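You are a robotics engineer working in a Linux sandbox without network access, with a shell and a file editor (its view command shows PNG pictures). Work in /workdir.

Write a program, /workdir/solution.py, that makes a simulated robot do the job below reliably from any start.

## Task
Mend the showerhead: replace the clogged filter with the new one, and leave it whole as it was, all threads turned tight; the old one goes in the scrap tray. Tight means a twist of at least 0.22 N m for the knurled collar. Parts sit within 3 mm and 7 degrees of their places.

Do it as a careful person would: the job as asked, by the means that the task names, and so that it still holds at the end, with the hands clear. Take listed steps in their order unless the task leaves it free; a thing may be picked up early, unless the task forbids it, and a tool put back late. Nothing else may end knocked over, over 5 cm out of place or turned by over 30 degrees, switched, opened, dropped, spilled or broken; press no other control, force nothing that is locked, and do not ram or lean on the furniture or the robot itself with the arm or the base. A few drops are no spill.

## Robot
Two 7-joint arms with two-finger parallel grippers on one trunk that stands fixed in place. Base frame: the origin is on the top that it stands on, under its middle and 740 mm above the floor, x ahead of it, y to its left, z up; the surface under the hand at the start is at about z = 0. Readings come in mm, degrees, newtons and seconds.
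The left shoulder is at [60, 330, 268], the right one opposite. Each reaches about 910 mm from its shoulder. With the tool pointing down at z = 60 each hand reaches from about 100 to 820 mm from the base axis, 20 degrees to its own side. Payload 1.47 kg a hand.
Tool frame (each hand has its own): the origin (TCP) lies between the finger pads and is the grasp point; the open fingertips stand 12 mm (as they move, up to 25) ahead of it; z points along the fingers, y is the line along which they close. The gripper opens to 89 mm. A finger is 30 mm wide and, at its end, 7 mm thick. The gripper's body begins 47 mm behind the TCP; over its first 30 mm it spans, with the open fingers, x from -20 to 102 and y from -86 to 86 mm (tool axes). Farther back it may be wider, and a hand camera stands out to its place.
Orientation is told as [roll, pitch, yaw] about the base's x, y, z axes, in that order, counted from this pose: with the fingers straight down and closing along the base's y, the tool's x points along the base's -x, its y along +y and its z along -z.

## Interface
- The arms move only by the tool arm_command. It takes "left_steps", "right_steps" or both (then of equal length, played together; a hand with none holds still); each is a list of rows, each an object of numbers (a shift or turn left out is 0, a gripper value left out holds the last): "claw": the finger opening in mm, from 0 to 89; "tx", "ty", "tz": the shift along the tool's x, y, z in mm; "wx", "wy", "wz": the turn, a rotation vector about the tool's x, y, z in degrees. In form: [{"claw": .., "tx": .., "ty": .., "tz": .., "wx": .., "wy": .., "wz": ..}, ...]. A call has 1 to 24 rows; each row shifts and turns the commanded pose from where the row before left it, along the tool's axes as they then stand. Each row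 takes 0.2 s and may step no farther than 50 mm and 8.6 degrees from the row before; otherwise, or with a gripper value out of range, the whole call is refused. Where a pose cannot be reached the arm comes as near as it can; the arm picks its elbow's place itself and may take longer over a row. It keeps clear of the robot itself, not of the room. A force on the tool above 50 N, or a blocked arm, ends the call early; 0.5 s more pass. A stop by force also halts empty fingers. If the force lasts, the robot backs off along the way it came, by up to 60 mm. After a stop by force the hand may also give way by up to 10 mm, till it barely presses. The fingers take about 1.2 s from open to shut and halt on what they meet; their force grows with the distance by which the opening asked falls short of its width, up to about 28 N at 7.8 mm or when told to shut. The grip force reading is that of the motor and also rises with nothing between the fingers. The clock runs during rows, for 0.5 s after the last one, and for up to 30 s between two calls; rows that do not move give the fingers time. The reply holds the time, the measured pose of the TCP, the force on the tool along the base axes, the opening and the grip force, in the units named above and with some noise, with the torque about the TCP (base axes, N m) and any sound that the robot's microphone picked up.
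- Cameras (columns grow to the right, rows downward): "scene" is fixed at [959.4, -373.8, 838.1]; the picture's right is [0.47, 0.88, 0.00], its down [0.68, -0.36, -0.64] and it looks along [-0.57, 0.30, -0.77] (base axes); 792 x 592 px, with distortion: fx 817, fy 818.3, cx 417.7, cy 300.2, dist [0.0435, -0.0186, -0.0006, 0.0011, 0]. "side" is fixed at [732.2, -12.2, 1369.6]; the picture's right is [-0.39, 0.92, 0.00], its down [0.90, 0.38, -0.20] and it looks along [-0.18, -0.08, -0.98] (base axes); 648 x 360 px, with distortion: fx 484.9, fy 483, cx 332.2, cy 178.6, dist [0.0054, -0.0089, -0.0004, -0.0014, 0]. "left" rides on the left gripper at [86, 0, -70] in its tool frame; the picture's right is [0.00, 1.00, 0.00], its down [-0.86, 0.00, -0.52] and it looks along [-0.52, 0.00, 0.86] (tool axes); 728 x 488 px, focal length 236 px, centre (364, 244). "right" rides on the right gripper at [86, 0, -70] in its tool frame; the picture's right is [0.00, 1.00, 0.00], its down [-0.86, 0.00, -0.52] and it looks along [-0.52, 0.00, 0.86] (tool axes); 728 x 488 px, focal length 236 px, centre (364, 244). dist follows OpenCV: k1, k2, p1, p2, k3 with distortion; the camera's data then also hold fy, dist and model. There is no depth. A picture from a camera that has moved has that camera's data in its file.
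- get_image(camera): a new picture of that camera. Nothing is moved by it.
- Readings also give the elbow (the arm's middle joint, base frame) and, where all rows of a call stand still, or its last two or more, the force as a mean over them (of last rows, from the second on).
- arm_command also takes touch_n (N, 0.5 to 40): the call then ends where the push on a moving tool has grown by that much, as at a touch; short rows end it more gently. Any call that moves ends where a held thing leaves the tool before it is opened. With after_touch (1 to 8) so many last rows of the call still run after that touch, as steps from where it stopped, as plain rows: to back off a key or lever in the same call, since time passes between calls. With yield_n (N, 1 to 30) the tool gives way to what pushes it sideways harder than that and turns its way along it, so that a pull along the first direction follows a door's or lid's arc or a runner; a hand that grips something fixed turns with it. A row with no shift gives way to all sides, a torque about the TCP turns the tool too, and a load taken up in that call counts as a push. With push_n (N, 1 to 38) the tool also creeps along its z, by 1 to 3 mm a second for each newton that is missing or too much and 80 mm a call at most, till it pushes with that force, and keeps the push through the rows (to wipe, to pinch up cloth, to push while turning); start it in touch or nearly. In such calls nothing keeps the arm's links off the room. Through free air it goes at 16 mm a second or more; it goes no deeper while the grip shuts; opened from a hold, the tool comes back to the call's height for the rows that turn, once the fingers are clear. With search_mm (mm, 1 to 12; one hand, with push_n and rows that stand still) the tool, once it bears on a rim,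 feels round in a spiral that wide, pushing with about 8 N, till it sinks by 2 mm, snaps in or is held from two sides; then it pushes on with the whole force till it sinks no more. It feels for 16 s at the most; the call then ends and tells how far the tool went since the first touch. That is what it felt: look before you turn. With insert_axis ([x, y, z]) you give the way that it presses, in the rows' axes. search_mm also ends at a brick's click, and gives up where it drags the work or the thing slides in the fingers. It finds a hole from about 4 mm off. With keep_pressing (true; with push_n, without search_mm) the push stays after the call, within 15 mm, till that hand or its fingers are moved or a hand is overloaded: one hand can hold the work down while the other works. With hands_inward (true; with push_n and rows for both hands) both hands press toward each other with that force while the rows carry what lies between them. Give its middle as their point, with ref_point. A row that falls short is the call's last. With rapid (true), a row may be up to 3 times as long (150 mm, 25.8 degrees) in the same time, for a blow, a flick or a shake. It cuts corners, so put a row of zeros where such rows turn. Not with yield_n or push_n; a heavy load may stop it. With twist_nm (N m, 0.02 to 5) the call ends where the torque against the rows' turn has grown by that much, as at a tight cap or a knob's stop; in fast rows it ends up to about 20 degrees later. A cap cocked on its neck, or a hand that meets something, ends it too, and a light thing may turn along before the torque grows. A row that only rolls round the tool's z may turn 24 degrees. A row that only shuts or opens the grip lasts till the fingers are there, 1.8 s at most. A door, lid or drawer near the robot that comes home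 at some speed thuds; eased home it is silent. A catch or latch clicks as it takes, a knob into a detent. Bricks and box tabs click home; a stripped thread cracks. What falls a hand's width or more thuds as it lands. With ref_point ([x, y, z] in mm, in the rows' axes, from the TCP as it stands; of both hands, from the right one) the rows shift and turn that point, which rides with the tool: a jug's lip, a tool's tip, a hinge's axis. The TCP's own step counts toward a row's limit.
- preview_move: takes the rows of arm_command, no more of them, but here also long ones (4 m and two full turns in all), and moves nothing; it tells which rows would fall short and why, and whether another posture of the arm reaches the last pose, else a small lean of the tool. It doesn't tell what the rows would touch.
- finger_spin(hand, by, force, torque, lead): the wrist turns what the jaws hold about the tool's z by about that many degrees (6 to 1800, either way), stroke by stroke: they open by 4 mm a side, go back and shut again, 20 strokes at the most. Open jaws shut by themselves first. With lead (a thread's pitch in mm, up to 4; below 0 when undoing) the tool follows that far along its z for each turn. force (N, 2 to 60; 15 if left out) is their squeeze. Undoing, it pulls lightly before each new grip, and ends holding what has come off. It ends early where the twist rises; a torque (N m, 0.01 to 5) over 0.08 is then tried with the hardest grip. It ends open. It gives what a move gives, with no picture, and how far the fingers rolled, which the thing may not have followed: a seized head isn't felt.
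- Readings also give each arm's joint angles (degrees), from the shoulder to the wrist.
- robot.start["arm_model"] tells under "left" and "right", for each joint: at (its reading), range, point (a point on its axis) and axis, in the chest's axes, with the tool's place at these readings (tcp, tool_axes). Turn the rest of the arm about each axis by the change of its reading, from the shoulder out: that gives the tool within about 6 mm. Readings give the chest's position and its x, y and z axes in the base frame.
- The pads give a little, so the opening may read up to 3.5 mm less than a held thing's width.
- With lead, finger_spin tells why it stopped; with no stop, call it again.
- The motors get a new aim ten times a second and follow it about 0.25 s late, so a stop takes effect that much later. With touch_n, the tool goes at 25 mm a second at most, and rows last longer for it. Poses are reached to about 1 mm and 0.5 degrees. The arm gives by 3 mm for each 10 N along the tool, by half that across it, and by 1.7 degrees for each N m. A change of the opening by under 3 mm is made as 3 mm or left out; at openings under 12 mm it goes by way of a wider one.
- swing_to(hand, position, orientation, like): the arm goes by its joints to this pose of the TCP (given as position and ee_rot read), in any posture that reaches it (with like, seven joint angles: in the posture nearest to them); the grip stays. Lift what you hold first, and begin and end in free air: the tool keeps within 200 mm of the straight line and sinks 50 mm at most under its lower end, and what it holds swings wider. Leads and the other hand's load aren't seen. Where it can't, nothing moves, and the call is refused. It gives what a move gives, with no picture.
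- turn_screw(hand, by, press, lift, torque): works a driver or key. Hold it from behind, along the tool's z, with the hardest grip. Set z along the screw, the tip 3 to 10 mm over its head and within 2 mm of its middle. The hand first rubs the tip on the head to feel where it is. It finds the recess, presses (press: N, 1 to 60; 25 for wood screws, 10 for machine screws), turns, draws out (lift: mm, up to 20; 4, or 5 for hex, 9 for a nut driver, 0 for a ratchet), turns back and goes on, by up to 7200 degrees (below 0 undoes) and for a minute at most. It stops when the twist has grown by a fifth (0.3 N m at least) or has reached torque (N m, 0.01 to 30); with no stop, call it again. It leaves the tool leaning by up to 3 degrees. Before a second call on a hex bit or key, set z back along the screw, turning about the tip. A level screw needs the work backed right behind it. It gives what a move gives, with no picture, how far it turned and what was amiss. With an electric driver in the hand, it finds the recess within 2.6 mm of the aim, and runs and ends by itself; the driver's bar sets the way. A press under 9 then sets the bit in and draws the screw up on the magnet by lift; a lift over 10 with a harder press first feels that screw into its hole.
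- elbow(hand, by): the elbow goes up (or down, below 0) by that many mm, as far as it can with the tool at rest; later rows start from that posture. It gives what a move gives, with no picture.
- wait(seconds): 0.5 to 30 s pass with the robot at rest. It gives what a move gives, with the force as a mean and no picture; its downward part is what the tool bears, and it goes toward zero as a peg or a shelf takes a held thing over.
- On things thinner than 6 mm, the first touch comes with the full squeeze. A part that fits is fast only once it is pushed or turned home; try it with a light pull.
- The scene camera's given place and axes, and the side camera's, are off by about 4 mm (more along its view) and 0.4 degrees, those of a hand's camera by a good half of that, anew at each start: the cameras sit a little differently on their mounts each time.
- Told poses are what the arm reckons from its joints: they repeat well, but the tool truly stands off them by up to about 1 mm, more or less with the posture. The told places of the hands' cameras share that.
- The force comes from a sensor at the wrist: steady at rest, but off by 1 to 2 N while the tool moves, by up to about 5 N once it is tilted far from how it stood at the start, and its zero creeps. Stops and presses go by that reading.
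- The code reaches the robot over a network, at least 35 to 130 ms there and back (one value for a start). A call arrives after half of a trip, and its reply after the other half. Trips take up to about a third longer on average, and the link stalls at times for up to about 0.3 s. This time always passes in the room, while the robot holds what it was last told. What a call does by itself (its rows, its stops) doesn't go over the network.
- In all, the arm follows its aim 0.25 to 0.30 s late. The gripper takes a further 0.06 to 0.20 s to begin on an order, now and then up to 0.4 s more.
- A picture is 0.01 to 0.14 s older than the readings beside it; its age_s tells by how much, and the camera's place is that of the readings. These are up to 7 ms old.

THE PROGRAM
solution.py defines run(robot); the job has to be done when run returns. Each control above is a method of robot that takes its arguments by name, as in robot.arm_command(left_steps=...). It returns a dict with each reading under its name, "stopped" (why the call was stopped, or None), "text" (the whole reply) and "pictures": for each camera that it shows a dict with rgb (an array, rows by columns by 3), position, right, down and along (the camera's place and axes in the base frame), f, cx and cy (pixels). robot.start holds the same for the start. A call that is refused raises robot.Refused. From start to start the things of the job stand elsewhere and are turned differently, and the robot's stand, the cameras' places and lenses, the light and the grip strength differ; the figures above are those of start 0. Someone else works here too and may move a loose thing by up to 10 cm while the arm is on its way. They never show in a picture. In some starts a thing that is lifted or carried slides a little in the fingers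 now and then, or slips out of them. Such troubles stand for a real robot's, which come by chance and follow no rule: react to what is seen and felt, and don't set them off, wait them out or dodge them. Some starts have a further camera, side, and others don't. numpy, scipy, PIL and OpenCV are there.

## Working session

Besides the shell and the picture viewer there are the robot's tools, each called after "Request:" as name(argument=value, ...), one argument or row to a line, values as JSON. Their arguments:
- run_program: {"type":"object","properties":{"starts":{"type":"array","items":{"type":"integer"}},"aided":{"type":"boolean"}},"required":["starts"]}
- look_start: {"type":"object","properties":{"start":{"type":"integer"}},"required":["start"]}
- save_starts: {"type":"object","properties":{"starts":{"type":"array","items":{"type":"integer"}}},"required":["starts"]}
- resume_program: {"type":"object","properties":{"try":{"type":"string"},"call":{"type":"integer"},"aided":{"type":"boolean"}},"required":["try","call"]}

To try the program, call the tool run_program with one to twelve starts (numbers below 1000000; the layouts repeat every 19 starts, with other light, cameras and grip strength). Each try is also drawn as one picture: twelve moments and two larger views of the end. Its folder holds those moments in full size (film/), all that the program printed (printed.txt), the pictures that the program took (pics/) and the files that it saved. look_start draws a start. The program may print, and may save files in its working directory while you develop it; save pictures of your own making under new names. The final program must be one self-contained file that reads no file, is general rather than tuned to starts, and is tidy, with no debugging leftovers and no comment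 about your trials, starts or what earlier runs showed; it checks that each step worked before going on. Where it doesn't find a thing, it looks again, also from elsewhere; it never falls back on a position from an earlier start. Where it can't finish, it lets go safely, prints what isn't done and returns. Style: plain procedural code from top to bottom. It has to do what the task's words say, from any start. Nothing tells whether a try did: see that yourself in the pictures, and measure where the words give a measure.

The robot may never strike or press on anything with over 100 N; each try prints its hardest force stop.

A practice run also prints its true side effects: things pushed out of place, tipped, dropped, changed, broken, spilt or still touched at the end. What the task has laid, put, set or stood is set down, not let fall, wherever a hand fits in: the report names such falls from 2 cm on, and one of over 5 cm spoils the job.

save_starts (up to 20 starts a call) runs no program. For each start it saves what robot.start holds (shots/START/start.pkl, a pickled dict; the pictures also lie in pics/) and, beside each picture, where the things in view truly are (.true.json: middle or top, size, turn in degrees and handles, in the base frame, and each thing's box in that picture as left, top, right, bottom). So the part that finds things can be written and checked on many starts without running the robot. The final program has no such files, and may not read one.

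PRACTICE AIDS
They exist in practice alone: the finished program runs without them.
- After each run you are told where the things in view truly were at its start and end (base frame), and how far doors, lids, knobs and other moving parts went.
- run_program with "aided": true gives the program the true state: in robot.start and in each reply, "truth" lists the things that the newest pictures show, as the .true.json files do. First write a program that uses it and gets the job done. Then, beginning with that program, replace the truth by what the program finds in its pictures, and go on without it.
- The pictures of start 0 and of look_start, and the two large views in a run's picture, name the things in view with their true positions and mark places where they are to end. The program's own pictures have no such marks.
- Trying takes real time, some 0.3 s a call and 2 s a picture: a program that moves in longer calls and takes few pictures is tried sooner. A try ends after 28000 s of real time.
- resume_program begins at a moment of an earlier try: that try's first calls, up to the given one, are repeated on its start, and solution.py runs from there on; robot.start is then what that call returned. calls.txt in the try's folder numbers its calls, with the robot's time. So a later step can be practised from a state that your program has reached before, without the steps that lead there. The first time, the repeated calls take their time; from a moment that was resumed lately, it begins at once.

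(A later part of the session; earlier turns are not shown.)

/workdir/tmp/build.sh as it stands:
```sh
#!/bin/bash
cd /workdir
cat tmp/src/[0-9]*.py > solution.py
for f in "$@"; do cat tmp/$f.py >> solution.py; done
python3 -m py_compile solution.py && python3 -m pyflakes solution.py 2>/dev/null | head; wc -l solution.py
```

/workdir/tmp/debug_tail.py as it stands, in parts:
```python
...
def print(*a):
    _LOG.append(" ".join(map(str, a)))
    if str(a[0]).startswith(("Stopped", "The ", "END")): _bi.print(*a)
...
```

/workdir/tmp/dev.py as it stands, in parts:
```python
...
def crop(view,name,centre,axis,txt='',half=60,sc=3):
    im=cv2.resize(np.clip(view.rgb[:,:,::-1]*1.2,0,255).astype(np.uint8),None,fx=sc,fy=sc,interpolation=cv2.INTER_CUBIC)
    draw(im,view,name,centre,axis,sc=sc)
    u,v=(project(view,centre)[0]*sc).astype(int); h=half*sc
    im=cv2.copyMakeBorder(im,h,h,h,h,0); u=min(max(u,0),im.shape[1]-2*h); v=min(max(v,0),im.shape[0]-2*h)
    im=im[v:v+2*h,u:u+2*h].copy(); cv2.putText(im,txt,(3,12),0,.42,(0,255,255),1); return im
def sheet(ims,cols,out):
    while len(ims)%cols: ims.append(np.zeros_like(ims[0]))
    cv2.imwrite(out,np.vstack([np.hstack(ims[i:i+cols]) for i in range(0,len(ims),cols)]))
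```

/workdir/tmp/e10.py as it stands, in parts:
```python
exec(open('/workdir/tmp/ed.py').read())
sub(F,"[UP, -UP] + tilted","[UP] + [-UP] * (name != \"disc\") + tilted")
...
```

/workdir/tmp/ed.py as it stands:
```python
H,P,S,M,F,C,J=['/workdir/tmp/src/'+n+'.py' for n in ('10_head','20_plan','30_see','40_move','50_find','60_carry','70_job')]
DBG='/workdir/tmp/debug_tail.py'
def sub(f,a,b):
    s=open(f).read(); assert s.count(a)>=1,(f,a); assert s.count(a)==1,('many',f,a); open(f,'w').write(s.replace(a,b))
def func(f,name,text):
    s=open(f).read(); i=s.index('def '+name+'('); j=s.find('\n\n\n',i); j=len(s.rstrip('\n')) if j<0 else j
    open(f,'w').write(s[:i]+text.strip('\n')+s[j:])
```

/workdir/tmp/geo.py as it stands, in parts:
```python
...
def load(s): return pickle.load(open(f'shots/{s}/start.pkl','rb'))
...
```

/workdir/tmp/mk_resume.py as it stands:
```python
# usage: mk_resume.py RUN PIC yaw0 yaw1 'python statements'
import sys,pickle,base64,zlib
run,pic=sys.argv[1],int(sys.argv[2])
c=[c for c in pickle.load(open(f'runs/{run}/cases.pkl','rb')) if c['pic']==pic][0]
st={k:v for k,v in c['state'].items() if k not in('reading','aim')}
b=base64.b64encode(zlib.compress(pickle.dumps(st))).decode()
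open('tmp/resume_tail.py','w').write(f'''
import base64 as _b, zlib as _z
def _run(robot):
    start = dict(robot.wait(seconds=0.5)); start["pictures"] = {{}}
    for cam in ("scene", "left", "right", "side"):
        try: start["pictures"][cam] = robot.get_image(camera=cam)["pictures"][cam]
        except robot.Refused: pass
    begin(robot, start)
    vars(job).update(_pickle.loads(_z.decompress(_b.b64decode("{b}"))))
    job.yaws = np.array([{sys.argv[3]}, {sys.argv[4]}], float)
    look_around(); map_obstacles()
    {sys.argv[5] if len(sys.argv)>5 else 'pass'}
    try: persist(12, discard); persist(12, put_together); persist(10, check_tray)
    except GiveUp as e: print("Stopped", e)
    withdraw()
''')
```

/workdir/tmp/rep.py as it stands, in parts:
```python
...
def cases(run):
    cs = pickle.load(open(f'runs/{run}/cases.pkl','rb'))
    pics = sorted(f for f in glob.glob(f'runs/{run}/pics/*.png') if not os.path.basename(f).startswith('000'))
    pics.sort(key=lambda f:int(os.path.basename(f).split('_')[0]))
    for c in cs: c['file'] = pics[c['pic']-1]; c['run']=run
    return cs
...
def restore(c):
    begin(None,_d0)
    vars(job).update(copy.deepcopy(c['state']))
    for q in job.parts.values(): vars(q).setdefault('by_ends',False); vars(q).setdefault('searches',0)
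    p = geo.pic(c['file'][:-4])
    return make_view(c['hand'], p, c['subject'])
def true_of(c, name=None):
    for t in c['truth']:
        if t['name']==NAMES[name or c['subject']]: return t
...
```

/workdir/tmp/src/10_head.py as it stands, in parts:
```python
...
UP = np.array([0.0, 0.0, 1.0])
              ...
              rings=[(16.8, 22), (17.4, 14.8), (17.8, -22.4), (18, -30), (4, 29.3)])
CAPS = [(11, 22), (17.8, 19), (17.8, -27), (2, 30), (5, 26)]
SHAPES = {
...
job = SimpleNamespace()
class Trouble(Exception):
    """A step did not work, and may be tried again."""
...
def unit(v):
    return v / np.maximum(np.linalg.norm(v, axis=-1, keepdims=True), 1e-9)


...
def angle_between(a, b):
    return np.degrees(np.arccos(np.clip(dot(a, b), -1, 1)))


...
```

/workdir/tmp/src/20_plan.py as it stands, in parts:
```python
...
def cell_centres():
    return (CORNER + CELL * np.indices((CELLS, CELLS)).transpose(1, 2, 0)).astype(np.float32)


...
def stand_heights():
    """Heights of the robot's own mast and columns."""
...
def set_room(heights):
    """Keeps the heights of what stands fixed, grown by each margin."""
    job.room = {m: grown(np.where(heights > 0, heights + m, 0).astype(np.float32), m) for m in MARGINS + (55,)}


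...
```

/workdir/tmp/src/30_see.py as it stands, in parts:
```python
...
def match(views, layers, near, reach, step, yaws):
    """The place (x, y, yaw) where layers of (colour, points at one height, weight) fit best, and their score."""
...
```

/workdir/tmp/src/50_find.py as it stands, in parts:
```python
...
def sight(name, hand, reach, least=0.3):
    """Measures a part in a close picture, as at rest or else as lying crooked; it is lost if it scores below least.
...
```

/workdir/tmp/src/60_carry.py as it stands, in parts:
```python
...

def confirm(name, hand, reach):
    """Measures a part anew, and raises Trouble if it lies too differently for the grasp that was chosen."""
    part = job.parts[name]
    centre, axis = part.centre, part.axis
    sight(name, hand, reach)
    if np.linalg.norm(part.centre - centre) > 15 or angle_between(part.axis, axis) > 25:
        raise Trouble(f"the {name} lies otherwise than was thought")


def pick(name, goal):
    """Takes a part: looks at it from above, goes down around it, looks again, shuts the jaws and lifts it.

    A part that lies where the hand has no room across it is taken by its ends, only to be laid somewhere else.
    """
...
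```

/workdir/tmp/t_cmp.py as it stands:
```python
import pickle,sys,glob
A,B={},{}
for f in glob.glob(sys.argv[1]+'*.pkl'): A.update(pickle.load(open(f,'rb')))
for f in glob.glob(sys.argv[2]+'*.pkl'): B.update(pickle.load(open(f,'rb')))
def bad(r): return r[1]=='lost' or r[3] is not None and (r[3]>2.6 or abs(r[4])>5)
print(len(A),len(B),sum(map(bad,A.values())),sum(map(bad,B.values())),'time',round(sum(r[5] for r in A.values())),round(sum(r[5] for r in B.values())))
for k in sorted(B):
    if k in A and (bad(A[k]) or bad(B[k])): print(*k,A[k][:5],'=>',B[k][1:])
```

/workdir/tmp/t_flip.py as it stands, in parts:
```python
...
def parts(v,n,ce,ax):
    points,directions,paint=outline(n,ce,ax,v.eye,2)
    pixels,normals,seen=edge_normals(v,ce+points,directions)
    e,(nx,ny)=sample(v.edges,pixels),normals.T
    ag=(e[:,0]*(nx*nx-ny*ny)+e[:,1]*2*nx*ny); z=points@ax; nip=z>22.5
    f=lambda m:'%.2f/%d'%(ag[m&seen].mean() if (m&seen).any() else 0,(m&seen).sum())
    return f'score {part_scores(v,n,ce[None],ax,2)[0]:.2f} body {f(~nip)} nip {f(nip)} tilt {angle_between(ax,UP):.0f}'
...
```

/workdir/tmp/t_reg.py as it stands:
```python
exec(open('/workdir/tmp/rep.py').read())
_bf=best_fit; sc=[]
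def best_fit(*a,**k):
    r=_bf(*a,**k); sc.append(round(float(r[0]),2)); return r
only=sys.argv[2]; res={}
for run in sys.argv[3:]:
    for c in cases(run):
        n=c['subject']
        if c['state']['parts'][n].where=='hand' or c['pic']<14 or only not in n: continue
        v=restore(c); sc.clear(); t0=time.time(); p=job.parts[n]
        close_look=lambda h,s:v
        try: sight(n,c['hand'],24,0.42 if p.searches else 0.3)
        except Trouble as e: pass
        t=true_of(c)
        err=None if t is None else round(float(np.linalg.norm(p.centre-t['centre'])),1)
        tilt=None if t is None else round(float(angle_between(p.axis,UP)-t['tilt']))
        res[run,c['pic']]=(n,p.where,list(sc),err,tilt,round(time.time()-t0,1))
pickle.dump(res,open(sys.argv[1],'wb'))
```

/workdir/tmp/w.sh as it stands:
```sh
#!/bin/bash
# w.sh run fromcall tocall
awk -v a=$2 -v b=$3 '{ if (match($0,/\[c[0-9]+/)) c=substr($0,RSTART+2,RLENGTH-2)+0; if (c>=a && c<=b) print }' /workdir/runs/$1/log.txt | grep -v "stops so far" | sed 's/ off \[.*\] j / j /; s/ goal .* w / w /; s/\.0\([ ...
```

```bash
cd /workdir; python3 - <<'E'
exec(open('/workdir/tmp/ed.py').read())
sub(H,'CAPS = [(11, 22), (17.8, 19), (17.8, -27), (2, 30), (5, 26)]','CAPS = [(11, 22), (17.8, 19), (17.8, -27), (2, 30), (5, 26), (13, -30), (9, -30), (4, -30)]')
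func(C,'confirm','''
def confirm(name, hand, reach):
    """Measures a part anew, and raises Trouble if it lies too differently for the grasp that was chosen.

    After some tries it no longer minds which end is which: that shows for sure once the part stands.
    """
    part = job.parts[name]
    centre, axis = part.centre, part.axis
    sight(name, hand, reach)
    turned = angle_between(part.axis, axis)
    if np.linalg.norm(part.centre - centre) > 15 or turned > 25 and (turned < 155 or job.doubt < 1):
        raise Trouble(f"the {name} lies otherwise than was thought")
''')
E
R1="028_start0 028_start17 028_start18 028_start2 031_start20 031_start22 031_start23 031_start24 031_start25"; R2="031_start26 $(cd runs; ls -d 033*)"
(python3 tmp/t_reg.py tmp/regB1.pkl filter $R1 & python3 tmp/t_reg.py tmp/regB2.pkl filter $R2; wait) 2>&1 | tail -3; python3 tmp/t_cmp.py tmp/regA tmp/regB;  tmp/build.sh debug_tail resume_tail
```

```text
152 152 30 25 time 242 342
028_start0 34 ('new filter', 'lost', [0.13, 0.29], 106.9, 0) => ('lost', [0.14, 0.33], 106.9, 0, 6.4)
028_start0 42 ('new filter', 'lost', [0.1, 0.19], 102.9, -91) => ('lost', [0.12, 0.28], 102.9, -91, 6.0)
028_start0 52 ('new filter', 'lost', [0.12, 0.19], 102.9, -91) => ('lost', [0.16, 0.3], 102.9, -91, 5.0)
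028_start0 70 ('new filter', 'table', [0.57, 0.56], 1.3, -1) => ('table', [0.48, 0.5], 3.6, -1, 4.5)
028_start0 75 ('new filter', 'lost', [0.12, 0.22], 102.9, -91) => ('lost', [0.15, 0.34], 102.9, -91, 5.3)
028_start0 80 ('new filter', 'lost', [0.3, 0.35], 44.6, -1) => ('table', [0.23, 0.46], 52.8, -20, 6.3)
028_start0 81 ('new filter', 'lost', [0.13, 0.2], 102.9, -91) => ('lost', [0.18, 0.27], 102.9, -91, 4.8)
028_start0 86 ('new filter', 'lost', [0.24, 0.41], 41.8, -1) => ('lost', [0.22, 0.41], 41.8, -1, 6.4)
028_start0 95 ('new filter', 'lost', [0.08, 0.18], 102.9, -91) => ('lost', [0.09, 0.28], 102.9, -91, 5.6)
028_start0 100 ('new filter', 'lost', [0.13, 0.22], 102.9, -91) => ('lost', [0.17, 0.36], 102.9, -91, 4.9)
028_start17 33 ('new filter', 'lost', [0.15, 0.24], 101.6, 0) => ('lost', [0.21, 0.45], 101.6, 0, 4.7)
028_start2 38 ('new filter', 'lost', [0.12, 0.18], 133.1, 0) => ('lost', [0.13, 0.22], 133.1, 0, 5.9)
031_start23 41 ('new filter', 'head', [0.88], 2.8, 0) => ('head', [0.88], 2.8, 0, 0.2)
031_start24 35 ('old filter', 'lost', [0.11, 0.37], 105.0, 0) => ('lost', [0.12, 0.5], 105.0, 0, 5.3)
031_start26 39 ('new filter', 'head', [0.12, 0.9], 3.8, -1) => ('head', [0.15, 0.9], 4.5, -1, 5.4)
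031_start26 40 ('new filter', 'head', [0.19, 0.82], 4.3, -1) => ('head', [0.2, 0.82], 3.3, 0, 4.9)
033_start30 41 ('old filter', 'lost', [0.23, 0.32], 214.6, 119) => ('table', [0.33, 0.44], 197.9, 19, 6.1)
033_start30 51 ('old filter', 'table', [0.32, 0.53], 25.0, -42) => ('tray', [0.32, 0.75], 10.1, -20, 6.3)
033_start30 52 ('old filter', 'lost', [0.17, 0.34], 25.0, -42) => ('tray', [0.28, 0.67], 2.2, -2, 6.1)
033_start30 59 ('old filter', 'lost', [0.26, 0.4], 132.4, 29) => ('table', [0.29, 0.48], 152.5, 48, 6.1)
033_start32 35 ('old filter', 'lost', [0.28, 0.37], 8.3, -1) => ('tray', [0.4, 0.59], 29.2, -74, 6.3)
033_start33 26 ('old filter', 'lost', [0.35, 0.31], 9.9, -1) => ('tray', [0.39, 0.67], 2.4, -4, 6.6)
033_start33 44 ('new filter', 'table', [0.51, 0.62], 14.2, 41) => ('table', [0.74], 1.1, 0, 1.6)
033_start33 47 ('new filter', 'lost', [0.09, 0.32], 27.0, -66) => ('head', [0.1, 0.78], 0.7, 0, 5.7)
033_start33 51 ('new filter', 'lost', [0.07, 0.22], 27.0, -66) => ('head', [0.08, 0.76], 1.2, 0, 5.7)
033_start33 61 ('new filter', 'lost', [0.06, 0.24], 27.0, -66) => ('head', [0.07, 0.66], 7.4, 47, 6.0)
033_start33 65 ('new filter', 'lost', [0.1, 0.21], 27.0, -66) => ('head', [0.11, 0.82], 6.8, 49, 6.1)
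033_start33 75 ('new filter', 'lost', [0.15, 0.27], 27.0, -66) => ('head', [0.15, 0.75], 8.0, 43, 6.1)
033_start33 79 ('new filter', 'lost', [0.11, 0.23], 27.0, -66) => ('head', [0.11, 0.74], 1.8, -1, 5.9)
033_start34 38 ('old filter', 'tray', [0.35, 0.77], 7.7, -16) => ('tray', [0.35, 0.84], 16.9, -29, 6.8)
033_start35 24 ('new filter', 'lost', [0.03, 0.03], 93.0, 0) => ('lost', [0.03, 0.03], 93.0, 0, 6.3)
1784 solution.py
```

Request:
resume_program(
  try="033_start33",
  call=223,
  aided=true,
)

```text
start 33: the program ran to its end; ended at 755 s after 174 calls; force stops 0; side effects: none; picture: runs/035_start33/film.png
truly, at the start (base frame, mm): new filter middle [272.0, 133.0, 30.0], turned -155.0 degrees; spray face middle [175.0, 50.0, 96.0], turned -90.0 degrees; knurled collar middle [175.0, 50.0, 79.0], turned -90.0 degrees; scrap tray top [172.0, -130.0, 4.0], turned -58.0 degrees; leaflet middle [492.0, 64.0, 133.0], turned -89.0 degrees; tape measure middle [545.0, -230.0, 33.0], turned -3.0 degrees; scrap tray middle [172.0, -130.0, 14.0], turned -58.0 degrees
truly, at the end (base frame, mm): spray face middle [175.0, 51.0, 96.0], turned -110.0 degrees; knurled collar middle [175.0, 50.0, 79.0], turned -8.0 degrees; clogged filter middle [202.0, -155.0, 21.0], turned -108.0 degrees; scrap tray top [177.0, -130.0, 4.0], turned -58.0 degrees; leaflet middle [492.0, 64.0, 133.0], turned -89.0 degrees; scrap tray middle [177.0, -130.0, 14.0], turned -58.0 degrees; tape measure middle [545.0, -230.0, 33.0], turned -3.0 degrees
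The collar is tightened with 0.74 N m.
END [c174 p36 t755] cpu 56
```

```bash
cd /workdir; tmp/w.sh 035_start33 0 200 150 | grep -v "^travel\|^make_way" | head -40
```

```text
== [c9 p8 t432] discard [] cpu 3
== [c9 p8 t432] put_together [] cpu 3
sight [c14 p9 t439] new filter right [0.1,0.79] head [165.1,40.2,97.7] [-0.64,-0.65,0.4] TRUE [165,40,97] tilt 66 yaw 168.0
sight [c20 p10 t455] new filter right [0.28,0.83] head [164.1,39.4,96.9] [-0.63,-0.64,0.43] TRUE [165,40,97] tilt 66 yaw 168.0
move [c22 p10 t464] False [159.1,33.6,110.4,0.2,29.9,-134.2] w 54.0 
grip  [c28 p11 t472] new filter [0.68,0.67] in hand [0.3,0.1,15] -34.6 change [0.4,0.1,-0.4] -> [272.1,122,105.2] TRUE [272,122,104] tilt 2 yaw -147.0
move [c30 p11 t478] True [275.1,129.8,44.1,0,-34.7,-114.2] w 34.4 [271.8,122.2,31.6]
sight [c33 p12 t480] new filter right [0.58,0.58] table [269.3,115.3,30.7] [-0.02,0.01,1] TRUE [272,122,30] tilt 0 yaw -147.0
sight [c39 p13 t491] new filter right [0.71] table [271.6,121.5,29.9] [-0,0,1] TRUE [272,122,30] tilt 0 yaw -147.0
move [c41 p13 t496] False [271.4,121.5,62.7,0.1,0,-114.2] w 54.3 
sight [c43 p14 t497] new filter right [0.77] table [271.3,121.3,29.8] [0,-0,1] TRUE [272,122,30] tilt 0 yaw -147.0
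grip  [c49 p15 t506] new filter [0.66,0.66] in hand [-0.1,-0.2,33.2] 0.0 change [0.2,-0.2,-0.2] -> [156,9.3,157.8] TRUE [157,10,158] tilt 0 yaw -147.0
move [c51 p15 t515] True [175,50.2,107.2,0.1,0,-114.2] w 33.6 [174.8,50.2,74]
sight [c54 p16 t518] new filter right [0.77,0.8] head [175.1,49.8,73.9] [0,0,1] TRUE [176,51,74] tilt 0 yaw -147.0
sight [c60 p17 t527] disc right [0.96] table [174.4,169.9,4.5] [0,0,1] TRUE [175,170,5] tilt 0 yaw -90.0
move [c62 p17 t533] False [174,169.6,25,0.1,0,-110.2] w 54.3 
sight [c64 p18 t534] disc right [0.95] table [174.4,169.7,4.5] [-0,0,1] TRUE [175,170,5] tilt 0 yaw -90.0
grip  [c70 p19 t544] disc [0.89,0.89] in hand [0.3,0.1,20.7] 0.2 change [0.1,0.1,-0.2] -> [159.7,7.6,132.8] TRUE [160,8,133] tilt 0 yaw -90.0
sight [c72 p20 t547] new filter right [0.89] head [175.3,50.2,74] [0,0,1] TRUE [176,51,74] tilt 0 yaw -147.0
move [c74 p20 t552] True [175.3,50.6,122.2,0.1,0.3,-110.1] w 35.3 [175.5,50.9,101.5]
sight [c77 p21 t554] disc right [0.93] head [175.4,51,101.5] [0,0.01,1] TRUE [176,51,102] tilt 0 yaw -91.0
sight [c83 p22 t562] face right [0.83] table [79.7,121.7,15.2] [-0,0,1] TRUE [80,122,15] tilt 0 yaw -110.0
move [c85 p22 t568] False [80.1,122,35.3,-0.1,0,-130] w 62.4 
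sight [c87 p23 t569] face right [0.8] table [79.7,122,15.2] [-0,0,1] TRUE [80,122,15] tilt 0 yaw -110.0
grip  [c93 p24 t578] face [0.78,0.78] in hand [-0.1,0.1,20.1] 0.1 change [0.1,0.1,0] -> [146.3,15.6,143.5] TRUE [146,16,143] tilt 0 yaw -110.0
sight [c95 p25 t582] disc right [0.93] head [175.5,50.7,101.5] [0,0,1] TRUE [176,51,102] tilt 0 yaw -91.0
move [c97 p25 t589] True [175,50.8,116.4,-0.1,0,-130] w 43.7 [175,50.6,96.3]
sight [c100 p26 t591] face right [0.91] head [174.9,50.5,96.1] [0,0,1] TRUE [175,51,96] tilt 0 yaw -110.0
sight [c106 p27 t599] collar right [0.83] table [295.5,-21.9,10.3] [-0,0.01,1] TRUE [295,-22,10] tilt 0 yaw 5.0
move [c108 p27 t605] False [295.1,-21.5,24.1,0.1,0.1,-69.8] w 75.6 
sight [c110 p28 t606] collar right [0.84] table [295.4,-21.8,10.4] [-0,0.01,1] TRUE [295,-22,10] tilt 0 yaw 5.0
grip  [c116 p29 t616] collar [0.67,0.67] in hand [0.2,0.2,14.3] 0.7 change [0.7,0.2,0.3] -> [190.3,8.7,138.5] TRUE [190,9,139] tilt 1 yaw 5.0
sight [c118 p30 t619] face right [0.83] head [175,50.6,96.1] [0.01,0,1] TRUE [175,51,96] tilt 0 yaw -110.0
move [c120 p30 t627] True [174.8,49.5,99.1,0.2,0.5,-69.5] w 56.0 [174.9,49.9,84.8]
sight [c123 p31 t629] collar right [0.66,0.66] head [174.6,50.3,85] [-0,0.01,1] TRUE [175,50,85] tilt 0 yaw 5.0
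move [c128 p31 t640] False [174.9,50.3,98.8,-0.1,0,-50] w 68.3 
move [c158 p31 t735] True [174.8,49.9,92.4,0.1,-0.1,-55.4] w 57.1 
down True [0.66] 79 [175.   50.1  85.2] TRUE [175,50,79] tilt 0 yaw -8.0 TRUE [175,51,96] tilt 0 yaw -110.0
The collar is tightened with 0.74 N m.
== [c166 p32 t744] check_tray [] cpu 54
```

```bash
cd /workdir; for r in runs/03[135]*; do echo "$r $(grep -B1 '   down' $r/log.txt | grep move | tail -1 | sed 's/.* T \(\[[^]]*\]\).*/\1/') $(grep '   down' $r/log.txt | tail -1 | cut -c1-60) $(grep -h tightened $r/log.txt)"; done; python3 tmp/mk_resume.py 033_start32 21 150 270 'p=job.parts["old filter"]; p.where,p.centre,p.axis,p.misses,p.searches="lost",np.array([754.,-74,89]),UP,[np.array([754.,-74,89])],0'; tmp/build.sh debug_tail resume_tail
```

```text
runs/031_start20 [-0.22, -0.09, -0.2]    down True [0.66] 79 [ 275.1 -249.8   78.1] TRUE [275.0, - The collar is tightened with 0.49 N m.
runs/031_start22 [-0.36, 0.64, -0.38]    down True [0.69] 79 [225.3 100.2  84.2] TRUE [225.0, 100. The collar is tightened with 0.64 N m.
runs/031_start23 [-0.03, 0.02, -0.27]    down True [0.53] 79 [224.8  50.1  78.3] TRUE [225.0, 50.0 The collar is tightened with 0.47 N m.
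runs/031_start24 [0.13, -0.16, -0.29]    down True [0.57] 79 [225.1 -99.8  79. ] TRUE [225.0, -100 The collar is tightened with 0.62 N m.
runs/031_start25 [0.08, -0.05, -0.37]    down True [0.6] 79 [175.3  -0.3  79.1] TRUE [175.0, 0.0,  The collar is tightened with 0.55 N m.
runs/031_start26 [0.0, -0.11, -0.19]    down True [0.48] 79 [499.7 -74.7  79. ] TRUE [500.0, -75. The collar is tightened with 0.44 N m.
runs/033_start27 [-0.1, 0.1, -0.08]    down True [0.64] 79 [  74.8 -100.    83.6] TRUE [75.0, -1 The collar is tightened with 0.68 N m.
runs/033_start28 [-0.01, -0.05, -0.01]    down True [0.63] 79 [300.4 194.6  78.8] TRUE [301.0, 194. The collar is tightened with 0.63 N m.
runs/033_start29 [-0.09, -0.19, -0.36]    down True [0.64] 79 [400.4 -75.9  79.1] TRUE [400.0, -75. The collar is tightened with 0.50 N m.
runs/033_start30   
runs/033_start31 [0.13, -0.26, -0.32]    down True [0.7] 79 [301.3 194.3  85. ] TRUE [301.0, 194.0 The collar is tightened with 0.53 N m.
runs/033_start32   
runs/033_start33   
runs/033_start34 [0.3, 0.02, -0.03]    down True [0.6] 79 [ 275.6 -249.8   78.6] TRUE [275.0, -2 The collar is tightened with 0.43 N m.
runs/033_start35 [0.03, 0.35, -0.02]    down True [0.66] 79 [549.9 -24.   79.1] TRUE [550.0, -25. The collar is tightened with 0.46 N m.
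runs/035_start33 [0.09, 0.07, -0.22]    down True [0.66] 79 [175.   50.1  85.2] TRUE [175.0, 50.0 The collar is tightened with 0.74 N m.
1784 solution.py
```

Request:
resume_program(
  try="033_start32",
  call=142,
  aided=true,
)

```text
start 32: the program ran to its end; ended at 685 s after 249 calls; force stops 0; side effects: none; picture: runs/036_start32/film.png
truly, at the start (base frame, mm): new filter middle [167.0, -162.0, 30.0], turned -67.0 degrees; spray face middle [500.0, -75.0, 96.0], turned 0.0 degrees; knurled collar middle [500.0, -75.0, 79.0], turned 0.0 degrees; scrap tray top [751.0, -78.0, 4.0], turned 20.0 degrees; leaflet middle [457.0, 165.0, 133.0], turned 13.0 degrees
truly, at the end (base frame, mm): spray face middle [501.0, -75.0, 96.0], turned 1.0 degrees; knurled collar middle [500.0, -75.0, 79.0], turned 112.0 degrees; clogged filter middle [713.0, -74.0, 21.0], turned -124.0 degrees; scrap tray top [749.0, -74.0, 4.0], turned 21.0 degrees; leaflet middle [457.0, 165.0, 133.0], turned 13.0 degrees; scrap tray middle [749.0, -74.0, 14.0], turned 21.0 degrees
truly, parts that move: small spray bottle trigger turns from 0 (shut) to 20 (open) degrees: -0 at the start, -0 to -0 on the way, -0 at the end
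The collar is tightened with 0.61 N m.
END [c249 p64 t685] cpu 90
```

```bash
cd /workdir; tmp/w.sh 036_start32 0 75 150 | grep -v "^travel\|^make_way" | head -24; tail -8 runs/036_start32/log.txt | cut -c1-200; python3 tmp/mk_resume.py 033_start30 21 60 180 'p=job.parts["old filter"]; p.where,p.centre,p.axis,p.misses,p.searches="lost",np.array([96.,-147,90]),UP,[np.array([96.,-147,90])],0'; tmp/build.sh debug_tail resume_tail
```

```text
== [c9 p8 t276] discard [] cpu 3
spot [c13 p12 t276] old filter 0.33 ([712,-77,21.5],[0.71,-0.71,0])
sight [c18 p13 t290] old filter right [0.42,0.55] tray [713.8,-66.1,36.6] [-0.67,-0.18,-0.72] TRUE [713,-74,21] tilt 91 yaw -124.0
== [c18 p13 t290] put_together [] cpu 16
sight [c24 p14 t306] new filter right [0.91] table [167.3,-161.2,30] [-0,0,1] TRUE [167,-162,30] tilt 0 yaw -67.0
move [c26 p14 t310] False [172.5,-171.4,65.7,-0.1,54.8,-60] w 54.0 
sight [c28 p15 t311] new filter right [0.75] table [167.2,-161,30] [-0,0.01,1] TRUE [167,-162,30] tilt 0 yaw -67.0
grip  [c35 p16 t326] new filter [0.61,0.71] in hand [-23.2,-0.1,32.4] 52.4 change [-0.9,-0.1,2.4] -> [619.1,-121.7,102] TRUE [620,-124,103] tilt 0 yaw
move [c37 p16 t332] True [626.4,-133.3,66.3,0,55.1,-60.2] w 34.0 [619.7,-121.8,28.7]
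sight [c40 p17 t335] new filter right [0.72] table [620.2,-123,30] [-0,0.01,1] TRUE [621,-124,30] tilt 0 yaw -67.0
sight [c46 p18 t343] new filter right [0.75] table [621,-124,30] [-0,-0,1] TRUE [621,-124,30] tilt 0 yaw -67.0
move [c48 p18 t348] False [621.8,-124.1,63.4,0,0,-59.9] w 53.5 
sight [c50 p19 t349] new filter right [0.86] table [621.6,-124.3,29.9] [0,-0,1] TRUE [621,-124,30] tilt 0 yaw -67.0
grip  [c56 p20 t356] new filter [0.63,0.63] in hand [-0.4,0,34.2] -0.1 change [-0.2,0,0.4] -> [523.4,-113.7,157.4] TRUE [522,-113,158] tilt 0 yaw -67.
move [c58 p20 t366] True [500.8,-74.5,107.4,0,0,-59.9] w 34.0 [501,-74.8,73.2]
sight [c61 p21 t368] new filter right [0.78,0.81] head [500.7,-74.5,73.9] [0,-0,1] TRUE [500,-74,74] tilt 0 yaw -67.0
sight [c67 p22 t377] disc right [0.6,0.74] table [381.3,-48.2,9.9] [0.25,0.08,0.96] TRUE [380,-51,5] tilt 0 yaw 1.0
move [c69 p22 t385] False [383,-48.2,33.5,0.2,-15.2,-161.7] w 53.5 
sight [c71 p23 t386] disc right [0.45] table [381.7,-50.6,9.9] [0.25,0.08,0.97] TRUE [380,-51,5] tilt 0 yaw 1.0
LOSE [c73 p23 t390] disc was not between the jaws [] [381.7,-50.6,9.9] TRUE [380,-51,5] tilt 0 yaw 1.0
Trouble: the disc was not between the jaws.
      move [c228 p59 t664] True [500.1, -74.6, 92.6, 0.0, 0.0, -106.6] goal [500.3, -74.9, 91.3, 0.0, 0.0, 150.0] F [0.1, 0.4, 0.2] T [0.15, -0.07, -0.26] w 56.0 
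   down True [0.6] 79 [500.2 -74.7  78.6] TRUE [500.0, -75.0, 79.0] tilt 0 yaw 112.0 TRUE [501.0, -75.0, 96.0] tilt 0 yaw 1.0
The collar is tightened with 0.61 N m.
== [c243 p60 t678] check_tray [] cpu 88
   tray [c247 p64 t678] [748.0, -76.0, 25.0] was [754.0, -74.0, 15.0] [[749.0, -74.0, 4.0], None]
== [c247 p64 t678] get_clear [] cpu 89
   travel [c249 p64 t685] right [560.0, -230.0, 340.0, 0.0, 0.0, 111.0] off [1.1, 0.2, -0.1, -0.2, 0.0, 0.2] j [52.0, 9.0, -45.0, 91.0, 6.0, 83.0, 75.0] elb 26
END [c249 p64 t685] cpu 90
1784 solution.py
```

Request:
resume_program(
  try="033_start30",
  call=143,
  aided=true,
)

```text
start 30: the program ran to its end; ended at 632 s after 193 calls; force stops 0; side effects: none; picture: runs/037_start30/film.png
truly, at the start (base frame, mm): new filter middle [319.0, 69.0, 30.0], turned -45.0 degrees; spray face middle [225.0, 0.0, 96.0], turned -90.0 degrees; knurled collar middle [225.0, 0.0, 79.0], turned -90.0 degrees; scrap tray top [88.0, -162.0, 4.0], turned -123.0 degrees; leaflet middle [532.0, 22.0, 133.0], turned -84.0 degrees; tape measure middle [595.0, -280.0, 33.0], turned -3.0 degrees; scrap tray middle [88.0, -162.0, 14.0], turned -123.0 degrees
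truly, at the end (base frame, mm): spray face middle [225.0, 0.0, 96.0], turned -96.0 degrees; knurled collar middle [225.0, 0.0, 79.0], turned 22.0 degrees; clogged filter middle [135.0, -141.0, 33.0], turned -87.0 degrees; scrap tray top [90.0, -162.0, 4.0], turned -123.0 degrees; leaflet middle [532.0, 22.0, 133.0], turned -84.0 degrees
truly, parts that move: small spray bottle trigger turns from 0 (shut) to 20 (open) degrees: -0 at the start, -0 to -0 on the way, -0 at the end
The collar is tightened with 0.45 N m.
END [c193 p50 t632] cpu 76
```

```bash
cd /workdir; tmp/w.sh 036_start32 60 110 150 | grep -v "^make_way" | head -24; cat > tmp/t_one.py <<'E'
exec(open('/workdir/tmp/rep.py').read())
ims=[]
for a in sys.argv[1:]:
    run,pic=a.split(':'); c=[c for c in cases(run) if c['pic']==int(pic)][0]; n=c['subject']; v=restore(c); p=job.parts[n]
    _bf=best_fit; L=[]
    def best_fit(*a,**k):
        r=_bf(*a,**k); L.append(r); return r
    close_look=lambda h,s:v
    try: sight(n,c['hand'],24)
    except Trouble: pass
    best_fit=_bf
    for s,ce,ax in L:
        print(a,n,round(s,2),ce.round(1),ax.round(2),'view angle',angle_between(ax,unit(v.eye-ce)).round(),true_of(c)['centre']); ims.append(crop(v,n,ce,ax,f'{a} {s:.2f}',half=50,sc=5))
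sheet(ims,4,'tmp/o.png')
E
python3 tmp/t_one.py 036_start32:22
```

```text
sight [c61 p21 t368] new filter right [0.78,0.81] head [500.7,-74.5,73.9] [0,-0,1] TRUE [500,-74,74] tilt 0 yaw -67.0
travel [c65 p21 t376] right [382,-50,100,0,-15,-120] j [56,13,-13,122,-2,60,-16] elb 13
sight [c67 p22 t377] disc right [0.6,0.74] table [381.3,-48.2,9.9] [0.25,0.08,0.96] TRUE [380,-51,5] tilt 0 yaw 1.0
move [c69 p22 t385] False [383,-48.2,33.5,0.2,-15.2,-161.7] w 53.5 
sight [c71 p23 t386] disc right [0.45] table [381.7,-50.6,9.9] [0.25,0.08,0.97] TRUE [380,-51,5] tilt 0 yaw 1.0
LOSE [c73 p23 t390] disc was not between the jaws [] [381.7,-50.6,9.9] TRUE [380,-51,5] tilt 0 yaw 1.0
Trouble: the disc was not between the jaws.
travel [c77 p23 t396] right [500,-75,153,0,0,200] j [49,13,-20,114,6,54,6] elb 19
LOSE [c79 p24 t397] disc is not where it was expected [0.09,0.21] [500.3,-74.9,101.5] TRUE [381,-58,5] tilt 0 yaw 2.0
spot [c83 p28 t397] disc 0.21 ([377,-67,4.5],[0,0,1])
travel [c86 p28 t408] right [500,-75,153,0,0,300] j [41,12,-12,115,3,53,-92] elb 12
LOSE [c88 p29 t409] disc is not where it was expected [0.07,0.21] [500.3,-74.9,101.5] TRUE [381,-58,5] tilt 0 yaw 2.0
travel [c90 p29 t413] left [410,80,420,0,0,-104] j [31,-7,4,93,0,94,111] elb 3
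travel [c92 p29 t419] right [560,-130,340,0,0,158] j [41,13,-22,83,5,84,40] elb 18
spot [c96 p33 t419] disc 0.23 ([379,-68,4.5],[0,0,1])
travel [c98 p33 t427] left [410,80,420,0,0,-144] j [32,-6,3,92,0,94,71] elb 2
travel [c100 p33 t430] right [610,-230,340,0,0,135] j [35,19,-32,77,10,87,49] elb 33
spot [c104 p37 t430] disc 0.29 ([733,-86,22],[0.71,-0.71,0])
travel [c106 p37 t436] left [410,80,420,0,0,-129] j [31,-6,4,92,0,94,86] elb 2
travel [c108 p37 t439] right [410,-130,340,0,0,99] j [50,-16,-17,114,-5,81,115] elb 25
036_start32:22 disc 0.6 [380.2 -50.9   4.5] [-0.  0.  1.] view angle 37.0 [380.0, -51.0, 5.0]
036_start32:22 disc 0.74 [381.3 -48.2   9.9] [-0.25 -0.08 -0.96] view angle 153.0 [380.0, -51.0, 5.0]
```

View /workdir/tmp/o.png

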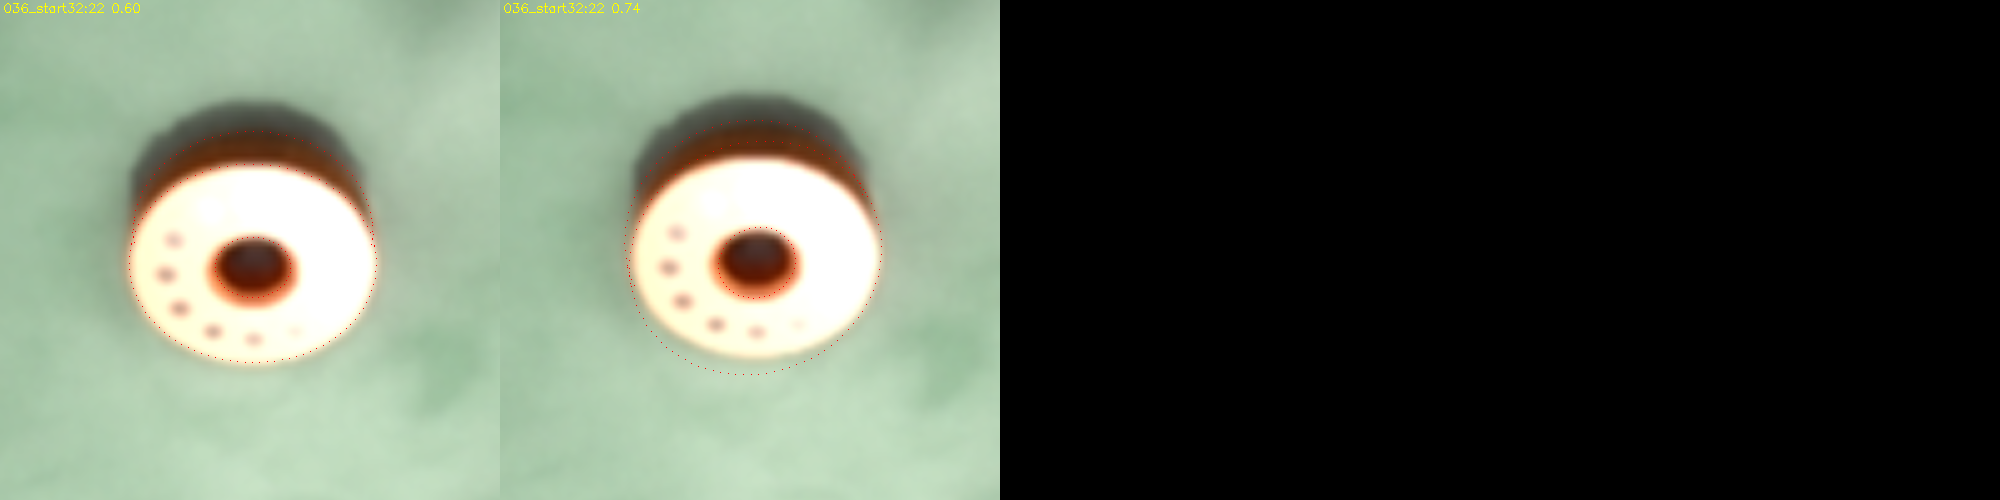

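```bash
cd /workdir; tmp/w.sh 036_start32 104 175 150 | grep -v "^make_way\|^travel" | head -24; grep -h "spot" runs/02[4-9]*/printed.txt runs/03*/log.txt | awk '{n=$5; s=$6; if ($5=="old"||$5=="new") {n=$5; s=$7}; printf "%s %s\n", n, s}' | sort | awk '{a[$1]=a[$1]" "$2} END{for(k in a) print k":"a[k]}'
```

```text
spot [c104 p37 t430] disc 0.29 ([733,-86,22],[0.71,-0.71,0])
spot [c112 p41 t439] disc 0.26 ([380,-59,4.5],[0,0,1])
sight [c117 p42 t451] disc right [0.88] table [381.3,-57.9,4.5] [0,-0.01,1] TRUE [381,-58,5] tilt 0 yaw 2.0
sight [c122 p43 t459] disc right [0.95] table [381.2,-57.5,4.5] [-0,0,1] TRUE [381,-58,5] tilt 0 yaw 2.0
move [c124 p43 t464] False [381.8,-56.8,25.3,0.1,-0.3,-150] w 54.0 
sight [c126 p44 t465] disc right [0.94] table [381.6,-57.3,4.5] [0,0,1] TRUE [381,-58,5] tilt 0 yaw 2.0
grip  [c132 p45 t474] disc [0.83,0.82] in hand [-0.8,0.2,21.6] -0.1 change [-0.2,0.2,0.4] -> [461.3,-97.6,132.7] TRUE [461,-98,133] tilt 0 yaw 2.0
sight [c134 p46 t476] new filter right [0.85] head [499.7,-73.6,74] [0,0,1] TRUE [500,-74,74] tilt 0 yaw -67.0
move [c136 p46 t481] True [501,-73.2,122.9,0.1,-0.2,-150] w 36.0 [500.4,-73.8,101.3]
sight [c139 p47 t483] disc right [0.93] head [500.4,-73.5,101.5] [0,0,1] TRUE [500,-74,102] tilt 0 yaw 2.0
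sight [c145 p48 t490] face right [0.85] table [596.2,-2,15.2] [0,0,1] TRUE [596,-3,15] tilt 0 yaw 1.0
move [c147 p48 t495] False [596.4,-1.6,34.7,-0.3,0.1,-150] w 62.8 
sight [c149 p49 t496] face right [0.84] table [596.3,-1.9,15.2] [0,0,1] TRUE [596,-3,15] tilt 0 yaw 1.0
grip  [c155 p50 t506] face [0.84,0.84] in hand [-0.5,-0.1,19.8] 0.2 change [-0.1,-0.1,0] -> [461,-97.5,143] TRUE [461,-98,143] tilt 0 yaw 1.0
sight [c157 p51 t509] disc right [0.9] head [500.8,-73.4,101.4] [0,-0,1] TRUE [500,-74,102] tilt 0 yaw 2.0
move [c159 p51 t515] True [501.4,-74.5,116,0.1,0.3,-150] w 44.0 [501.1,-74.7,96.2]
sight [c162 p52 t517] face right [0.86] head [501.2,-74.7,96.1] [0,0,1] TRUE [501,-75,96] tilt 0 yaw 1.0
sight [c168 p53 t525] collar right [0.61,0.72] table [404.1,-161.5,19.3] [0.01,0.4,0.92] TRUE [403,-172,10] tilt 0 yaw 122.0
move [c170 p53 t532] False [404.8,-161.9,33,0.4,0,-91.7] w 76.0 
sight [c172 p54 t533] collar right [0.45] table [406.8,-158.2,19.2] [0,0.4,0.92] TRUE [403,-172,10] tilt 0 yaw 122.0
move [c173 p54 t534] False [407.1,-158,33.3,0.4,0,-90.7] w 76.0 
sight [c175 p55 t535] collar right [0.48] table [407,-157.7,19.2] [-0.02,0.4,0.91] TRUE [403,-172,10] tilt 0 yaw 122.0
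new: 0.0 0.04 0.04 0.04 0.05 0.07 0.11 0.11 0.13 0.13 0.14 0.14 0.15 0.15 0.16 0.16 0.16 0.17 0.17 0.17 0.18 0.18 0.2 0.2 0.22 0.23 0.24 0.25 0.26 0.27 0.28 0.29 0.3 0.3 0.34 0.37 0.4 0.41 0.43 0.48 0.48 0.5 0.51 0.52 0.52 0.52 0.53 0.53 0.53 0.53 0.53 0.54 0.55 0.56 0.56 0.56 0.57 0.57 0.58 0.58 0.59 0.59 0.59 0.59 0.59 0.6 0.6 0.61 0.61 0.61 0.63 0.64 0.64 0.65 0.65 0.66 0.66 0.68
old: 0.16 0.16 0.18 0.18 0.18 0.19 0.2 0.2 0.2 0.2 0.21 0.21 0.21 0.22 0.22 0.22 0.22 0.22 0.22 0.23 0.23 0.23 0.23 0.23 0.24 0.24 0.24 0.25 0.26 0.26 0.26 0.27 0.27 0.28 0.29 0.29 0.29 0.3 0.33 0.36 0.5 0.5 0.55 0.63
disc: 0.21 0.23 0.26 0.29 0.44 0.46 0.49 0.5 0.57 0.57 0.58 0.58 0.58 0.61 0.62 0.67 0.73 0.75
face: 0.28 0.44 0.46 0.5 0.52 0.52 0.53 0.55 0.57 0.58 0.59 0.6 0.71 0.72 0.72 0.73
collar: 0.4 0.43 0.46 0.47 0.48 0.52 0.53 0.54 0.56 0.57 0.57 0.58 0.6 0.6 0.61 0.63 0.63 0.64 0.65 0.68 0.69
```

```bash
cd /workdir; tmp/w.sh 036_start32 175 200 150 | grep -v "^make_way\|^travel" | head -12; python3 - <<'E'
import re,glob,os
rows=[]
for d in sorted(glob.glob('runs/0[23]*')):
    f=d+'/log.txt' if os.path.exists(d+'/log.txt') else d+'/printed.txt'
    if d<'runs/024': continue
    for l in open(f):
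        m=re.match(r'\s*sight \[c\d+ p(\d+).*?\] (.*?) (left|right) \[([-\d.]+), ([-\d.]+)\] (\w+) \[(.*?)\] \[(.*?)\] TRUE \[(.*?)\] tilt (\d+)',l)
        if m and m[6]!='head':
            import numpy as np
            err=np.linalg.norm(np.array(eval(m[7]))-eval(m[9])); tilt=np.degrees(np.arccos(np.clip(eval(m[8])[2],-1,1)))
            rows.append((round(float(m[5])-float(m[4]),2),d[5:],m[1],m[2],m[4],m[5],round(err,1),round(tilt),m[10]))
for r in sorted(rows)[::-1][:40]: print(*r)
print(len(rows))
E
python3 tmp/t_one.py 036_start32:53 036_start32:54
```

```text
sight [c175 p55 t535] collar right [0.48] table [407,-157.7,19.2] [-0.02,0.4,0.91] TRUE [403,-172,10] tilt 0 yaw 122.0
grip  [c181 p56 t544] collar [0.29,0.56] in hand [-13.3,-0.1,23.9] 1.0 change [-13.8,-0.1,9.8] -> [500.1,-128.6,126.9] TRUE [500,-129,127] tilt 24 yaw
Trouble: the collar has turned in the fingers.
grip  [c186 p57 t550] collar [0.79,0.8] in hand [-13.5,-0.1,24.1] 1.0 change [-0.2,-0,0.2] -> [499.5,-119.9,138.1] TRUE [499,-120,139] tilt 1 yaw 123.
sight [c188 p58 t553] face right [0.86] head [500.5,-74.6,96.1] [0,0.01,1] TRUE [501,-75,96] tilt 0 yaw 1.0
move [c190 p58 t560] True [500.5,-61.5,108.7,0.2,1.1,-90.5] w 57.5 [500.4,-74.6,84.4]
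sight [c193 p59 t563] collar right [0.73,0.73] head [500.3,-74.4,84.9] [-0,0.01,1] TRUE [500,-75,85] tilt 0 yaw 125.0
move [c198 p59 t571] False [500.2,-74.8,99.2,-0.1,-0.1,-89.7] w 67.5 
0.5 027_start16 52 new filter 0.4 0.9 5.1 169 180
0.42 033_start34 38 old filter 0.35 0.77 7.6 39 55
0.32 027_start16 41 new filter 0.56 0.88 7.7 162 180
0.29 037_start30 25 old filter 0.42 0.71 11.6 115 61
0.29 027_start16 76 new filter 0.57 0.86 9.4 160 180
0.26 026_start12 51 face 0.54 0.8 6.2 95 96
0.24 027_start16 36 new filter 0.25 0.49 4.6 16 180
0.23 026_start12 50 face 0.64 0.87 3.2 96 96
0.21 033_start30 51 old filter 0.32 0.53 25.1 20 61
0.21 026_start14 158 collar 0.24 0.45 113.1 68 171
0.19 030_start0 31 face 0.27 0.46 17.1 22 0
0.18 027_start16 59 new filter 0.68 0.86 11.4 157 180
0.18 027_start16 43 new filter 0.49 0.67 10.3 158 180
0.18 026_start11 27 new filter 0.1 0.28 43.6 157 0
0.17 027_start16 68 new filter 0.66 0.83 10.7 157 180
0.17 027_start16 40 new filter 0.46 0.63 12.6 158 180
0.15 027_start16 85 new filter 0.45 0.6 6.4 0 180
0.14 036_start32 22 disc 0.6 0.74 5.8 16 0
0.14 027_start16 58 new filter 0.54 0.68 16.4 39 180
0.13 036_start32 13 old filter 0.42 0.55 17.5 136 91
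0.12 027_start16 54 new filter 0.59 0.71 5.5 0 180
0.12 026_start11 28 new filter 0.21 0.33 10.4 156 0
0.11 036_start32 53 collar 0.61 0.72 14.1 23 0
0.11 033_start31 50 disc 0.7 0.81 3.3 0 180
0.11 027_start16 72 new filter 0.36 0.47 10.6 0 180
0.11 027_start16 51 new filter 0.52 0.63 11.2 156 180
0.11 027_start16 49 new filter 0.51 0.62 14.5 36 180
0.1 028_start0 47 new filter 0.53 0.63 1.4 92 91
0.1 027_start16 80 new filter 0.41 0.51 0.9 166 180
0.1 027_start16 75 new filter 0.35 0.45 14.2 0 180
0.1 027_start16 67 new filter 0.51 0.61 15.7 37 180
0.1 027_start13 49 new filter 0.67 0.77 2.1 0 0
0.09 029_start0 18 new filter 0.55 0.64 1.4 90 91
0.09 027_start16 77 new filter 0.55 0.64 5.5 0 180
0.09 027_start16 57 new filter 0.34 0.43 13.0 0 180
0.09 027_start16 37 new filter 0.53 0.62 3.8 0 180
0.08 031_start26 74 collar 0.55 0.63 0.8 0 0
0.08 030_start0 9 new filter 0.53 0.61 1.4 90 91
0.08 027_start16 82 new filter 0.48 0.56 6.3 0 180
0.08 027_start16 70 new filter 0.55 0.63 5.6 0 180
164
036_start32:53 collar 0.61 [ 404.  -170.6   10.2] [-0.  0.  1.] view angle 30.0 [403.0, -172.0, 10.0]
036_start32:53 collar 0.72 [ 404.1 -161.5   19.3] [0.01 0.4  0.92] view angle 5.0 [403.0, -172.0, 10.0]
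036_start32:54 collar 0.78 [ 404.  -170.4   10.1] [0.   0.01 1.  ] view angle 45.0 [403.0, -172.0, 10.0]
```

View /workdir/tmp/o.png

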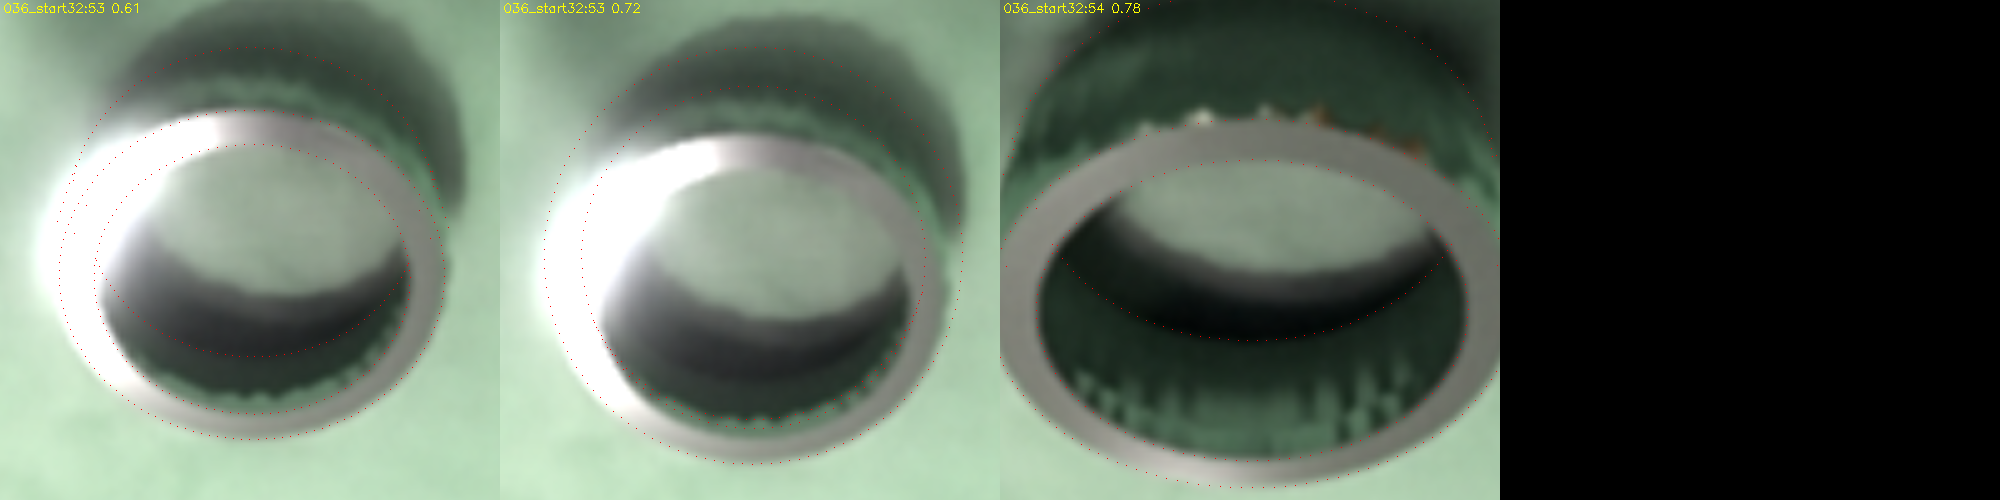

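```bash
cd /workdir; cat > tmp/t_reg2.py <<'E'
exec(open('/workdir/tmp/rep.py').read())
_bf=best_fit; sc=[]
def best_fit(*a,**k):
    r=_bf(*a,**k); sc.append(round(float(r[0]),2)); return r
res={}; cells=cell_centres(); set_room(stand_heights()); room=job.room
want=None
if os.path.exists('tmp/want.pkl'): want=pickle.load(open('tmp/want.pkl','rb'))
for run in sys.argv[2:]:
    for c in cases(run):
        n=c['subject']; t=true_of(c); p=c['state']['parts'][n]
        if p.where not in('table','tray') or t is None or np.linalg.norm(p.centre-t['centre'])>30: continue
        if want is not None and (run,c['pic']) not in want: continue
        v=restore(c); sc.clear(); t0=time.time(); p=job.parts[n]; job.room=room
        close_look=lambda h,s:v
        try: sight(n,c['hand'],24,0.3)
        except Trouble as e: pass
        err=round(float(np.linalg.norm(p.centre-t['centre'])),1)
        tilt=angle_between(p.axis,UP); tt=t['tilt']
        if n=='disc': tt=min(tt,180-tt)
        res[run,c['pic']]=(n,p.where,list(sc),err,round(float(tilt-tt)),round(time.time()-t0,1))
pickle.dump(res,open(sys.argv[1],'wb'))
E
rm -f tmp/want.pkl; ALL=($(cd runs; ls -d 02[4-9]* 03* | while read r; do [ -f $r/cases.pkl ] && echo $r; done)); echo ${#ALL[@]}; n=$((${#ALL[@]}/2-2))
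(python3 tmp/t_reg2.py tmp/regD1.pkl ${ALL[@]:0:$n} & python3 tmp/t_reg2.py tmp/regD2.pkl ${ALL[@]:$n}; wait) 2>&1 | tail -3; ls tmp/regD*
```

```text
38
Still running in the background as job /tmp/bash_jobs.1000/4d83de1a9d9d (pid 8612).
```

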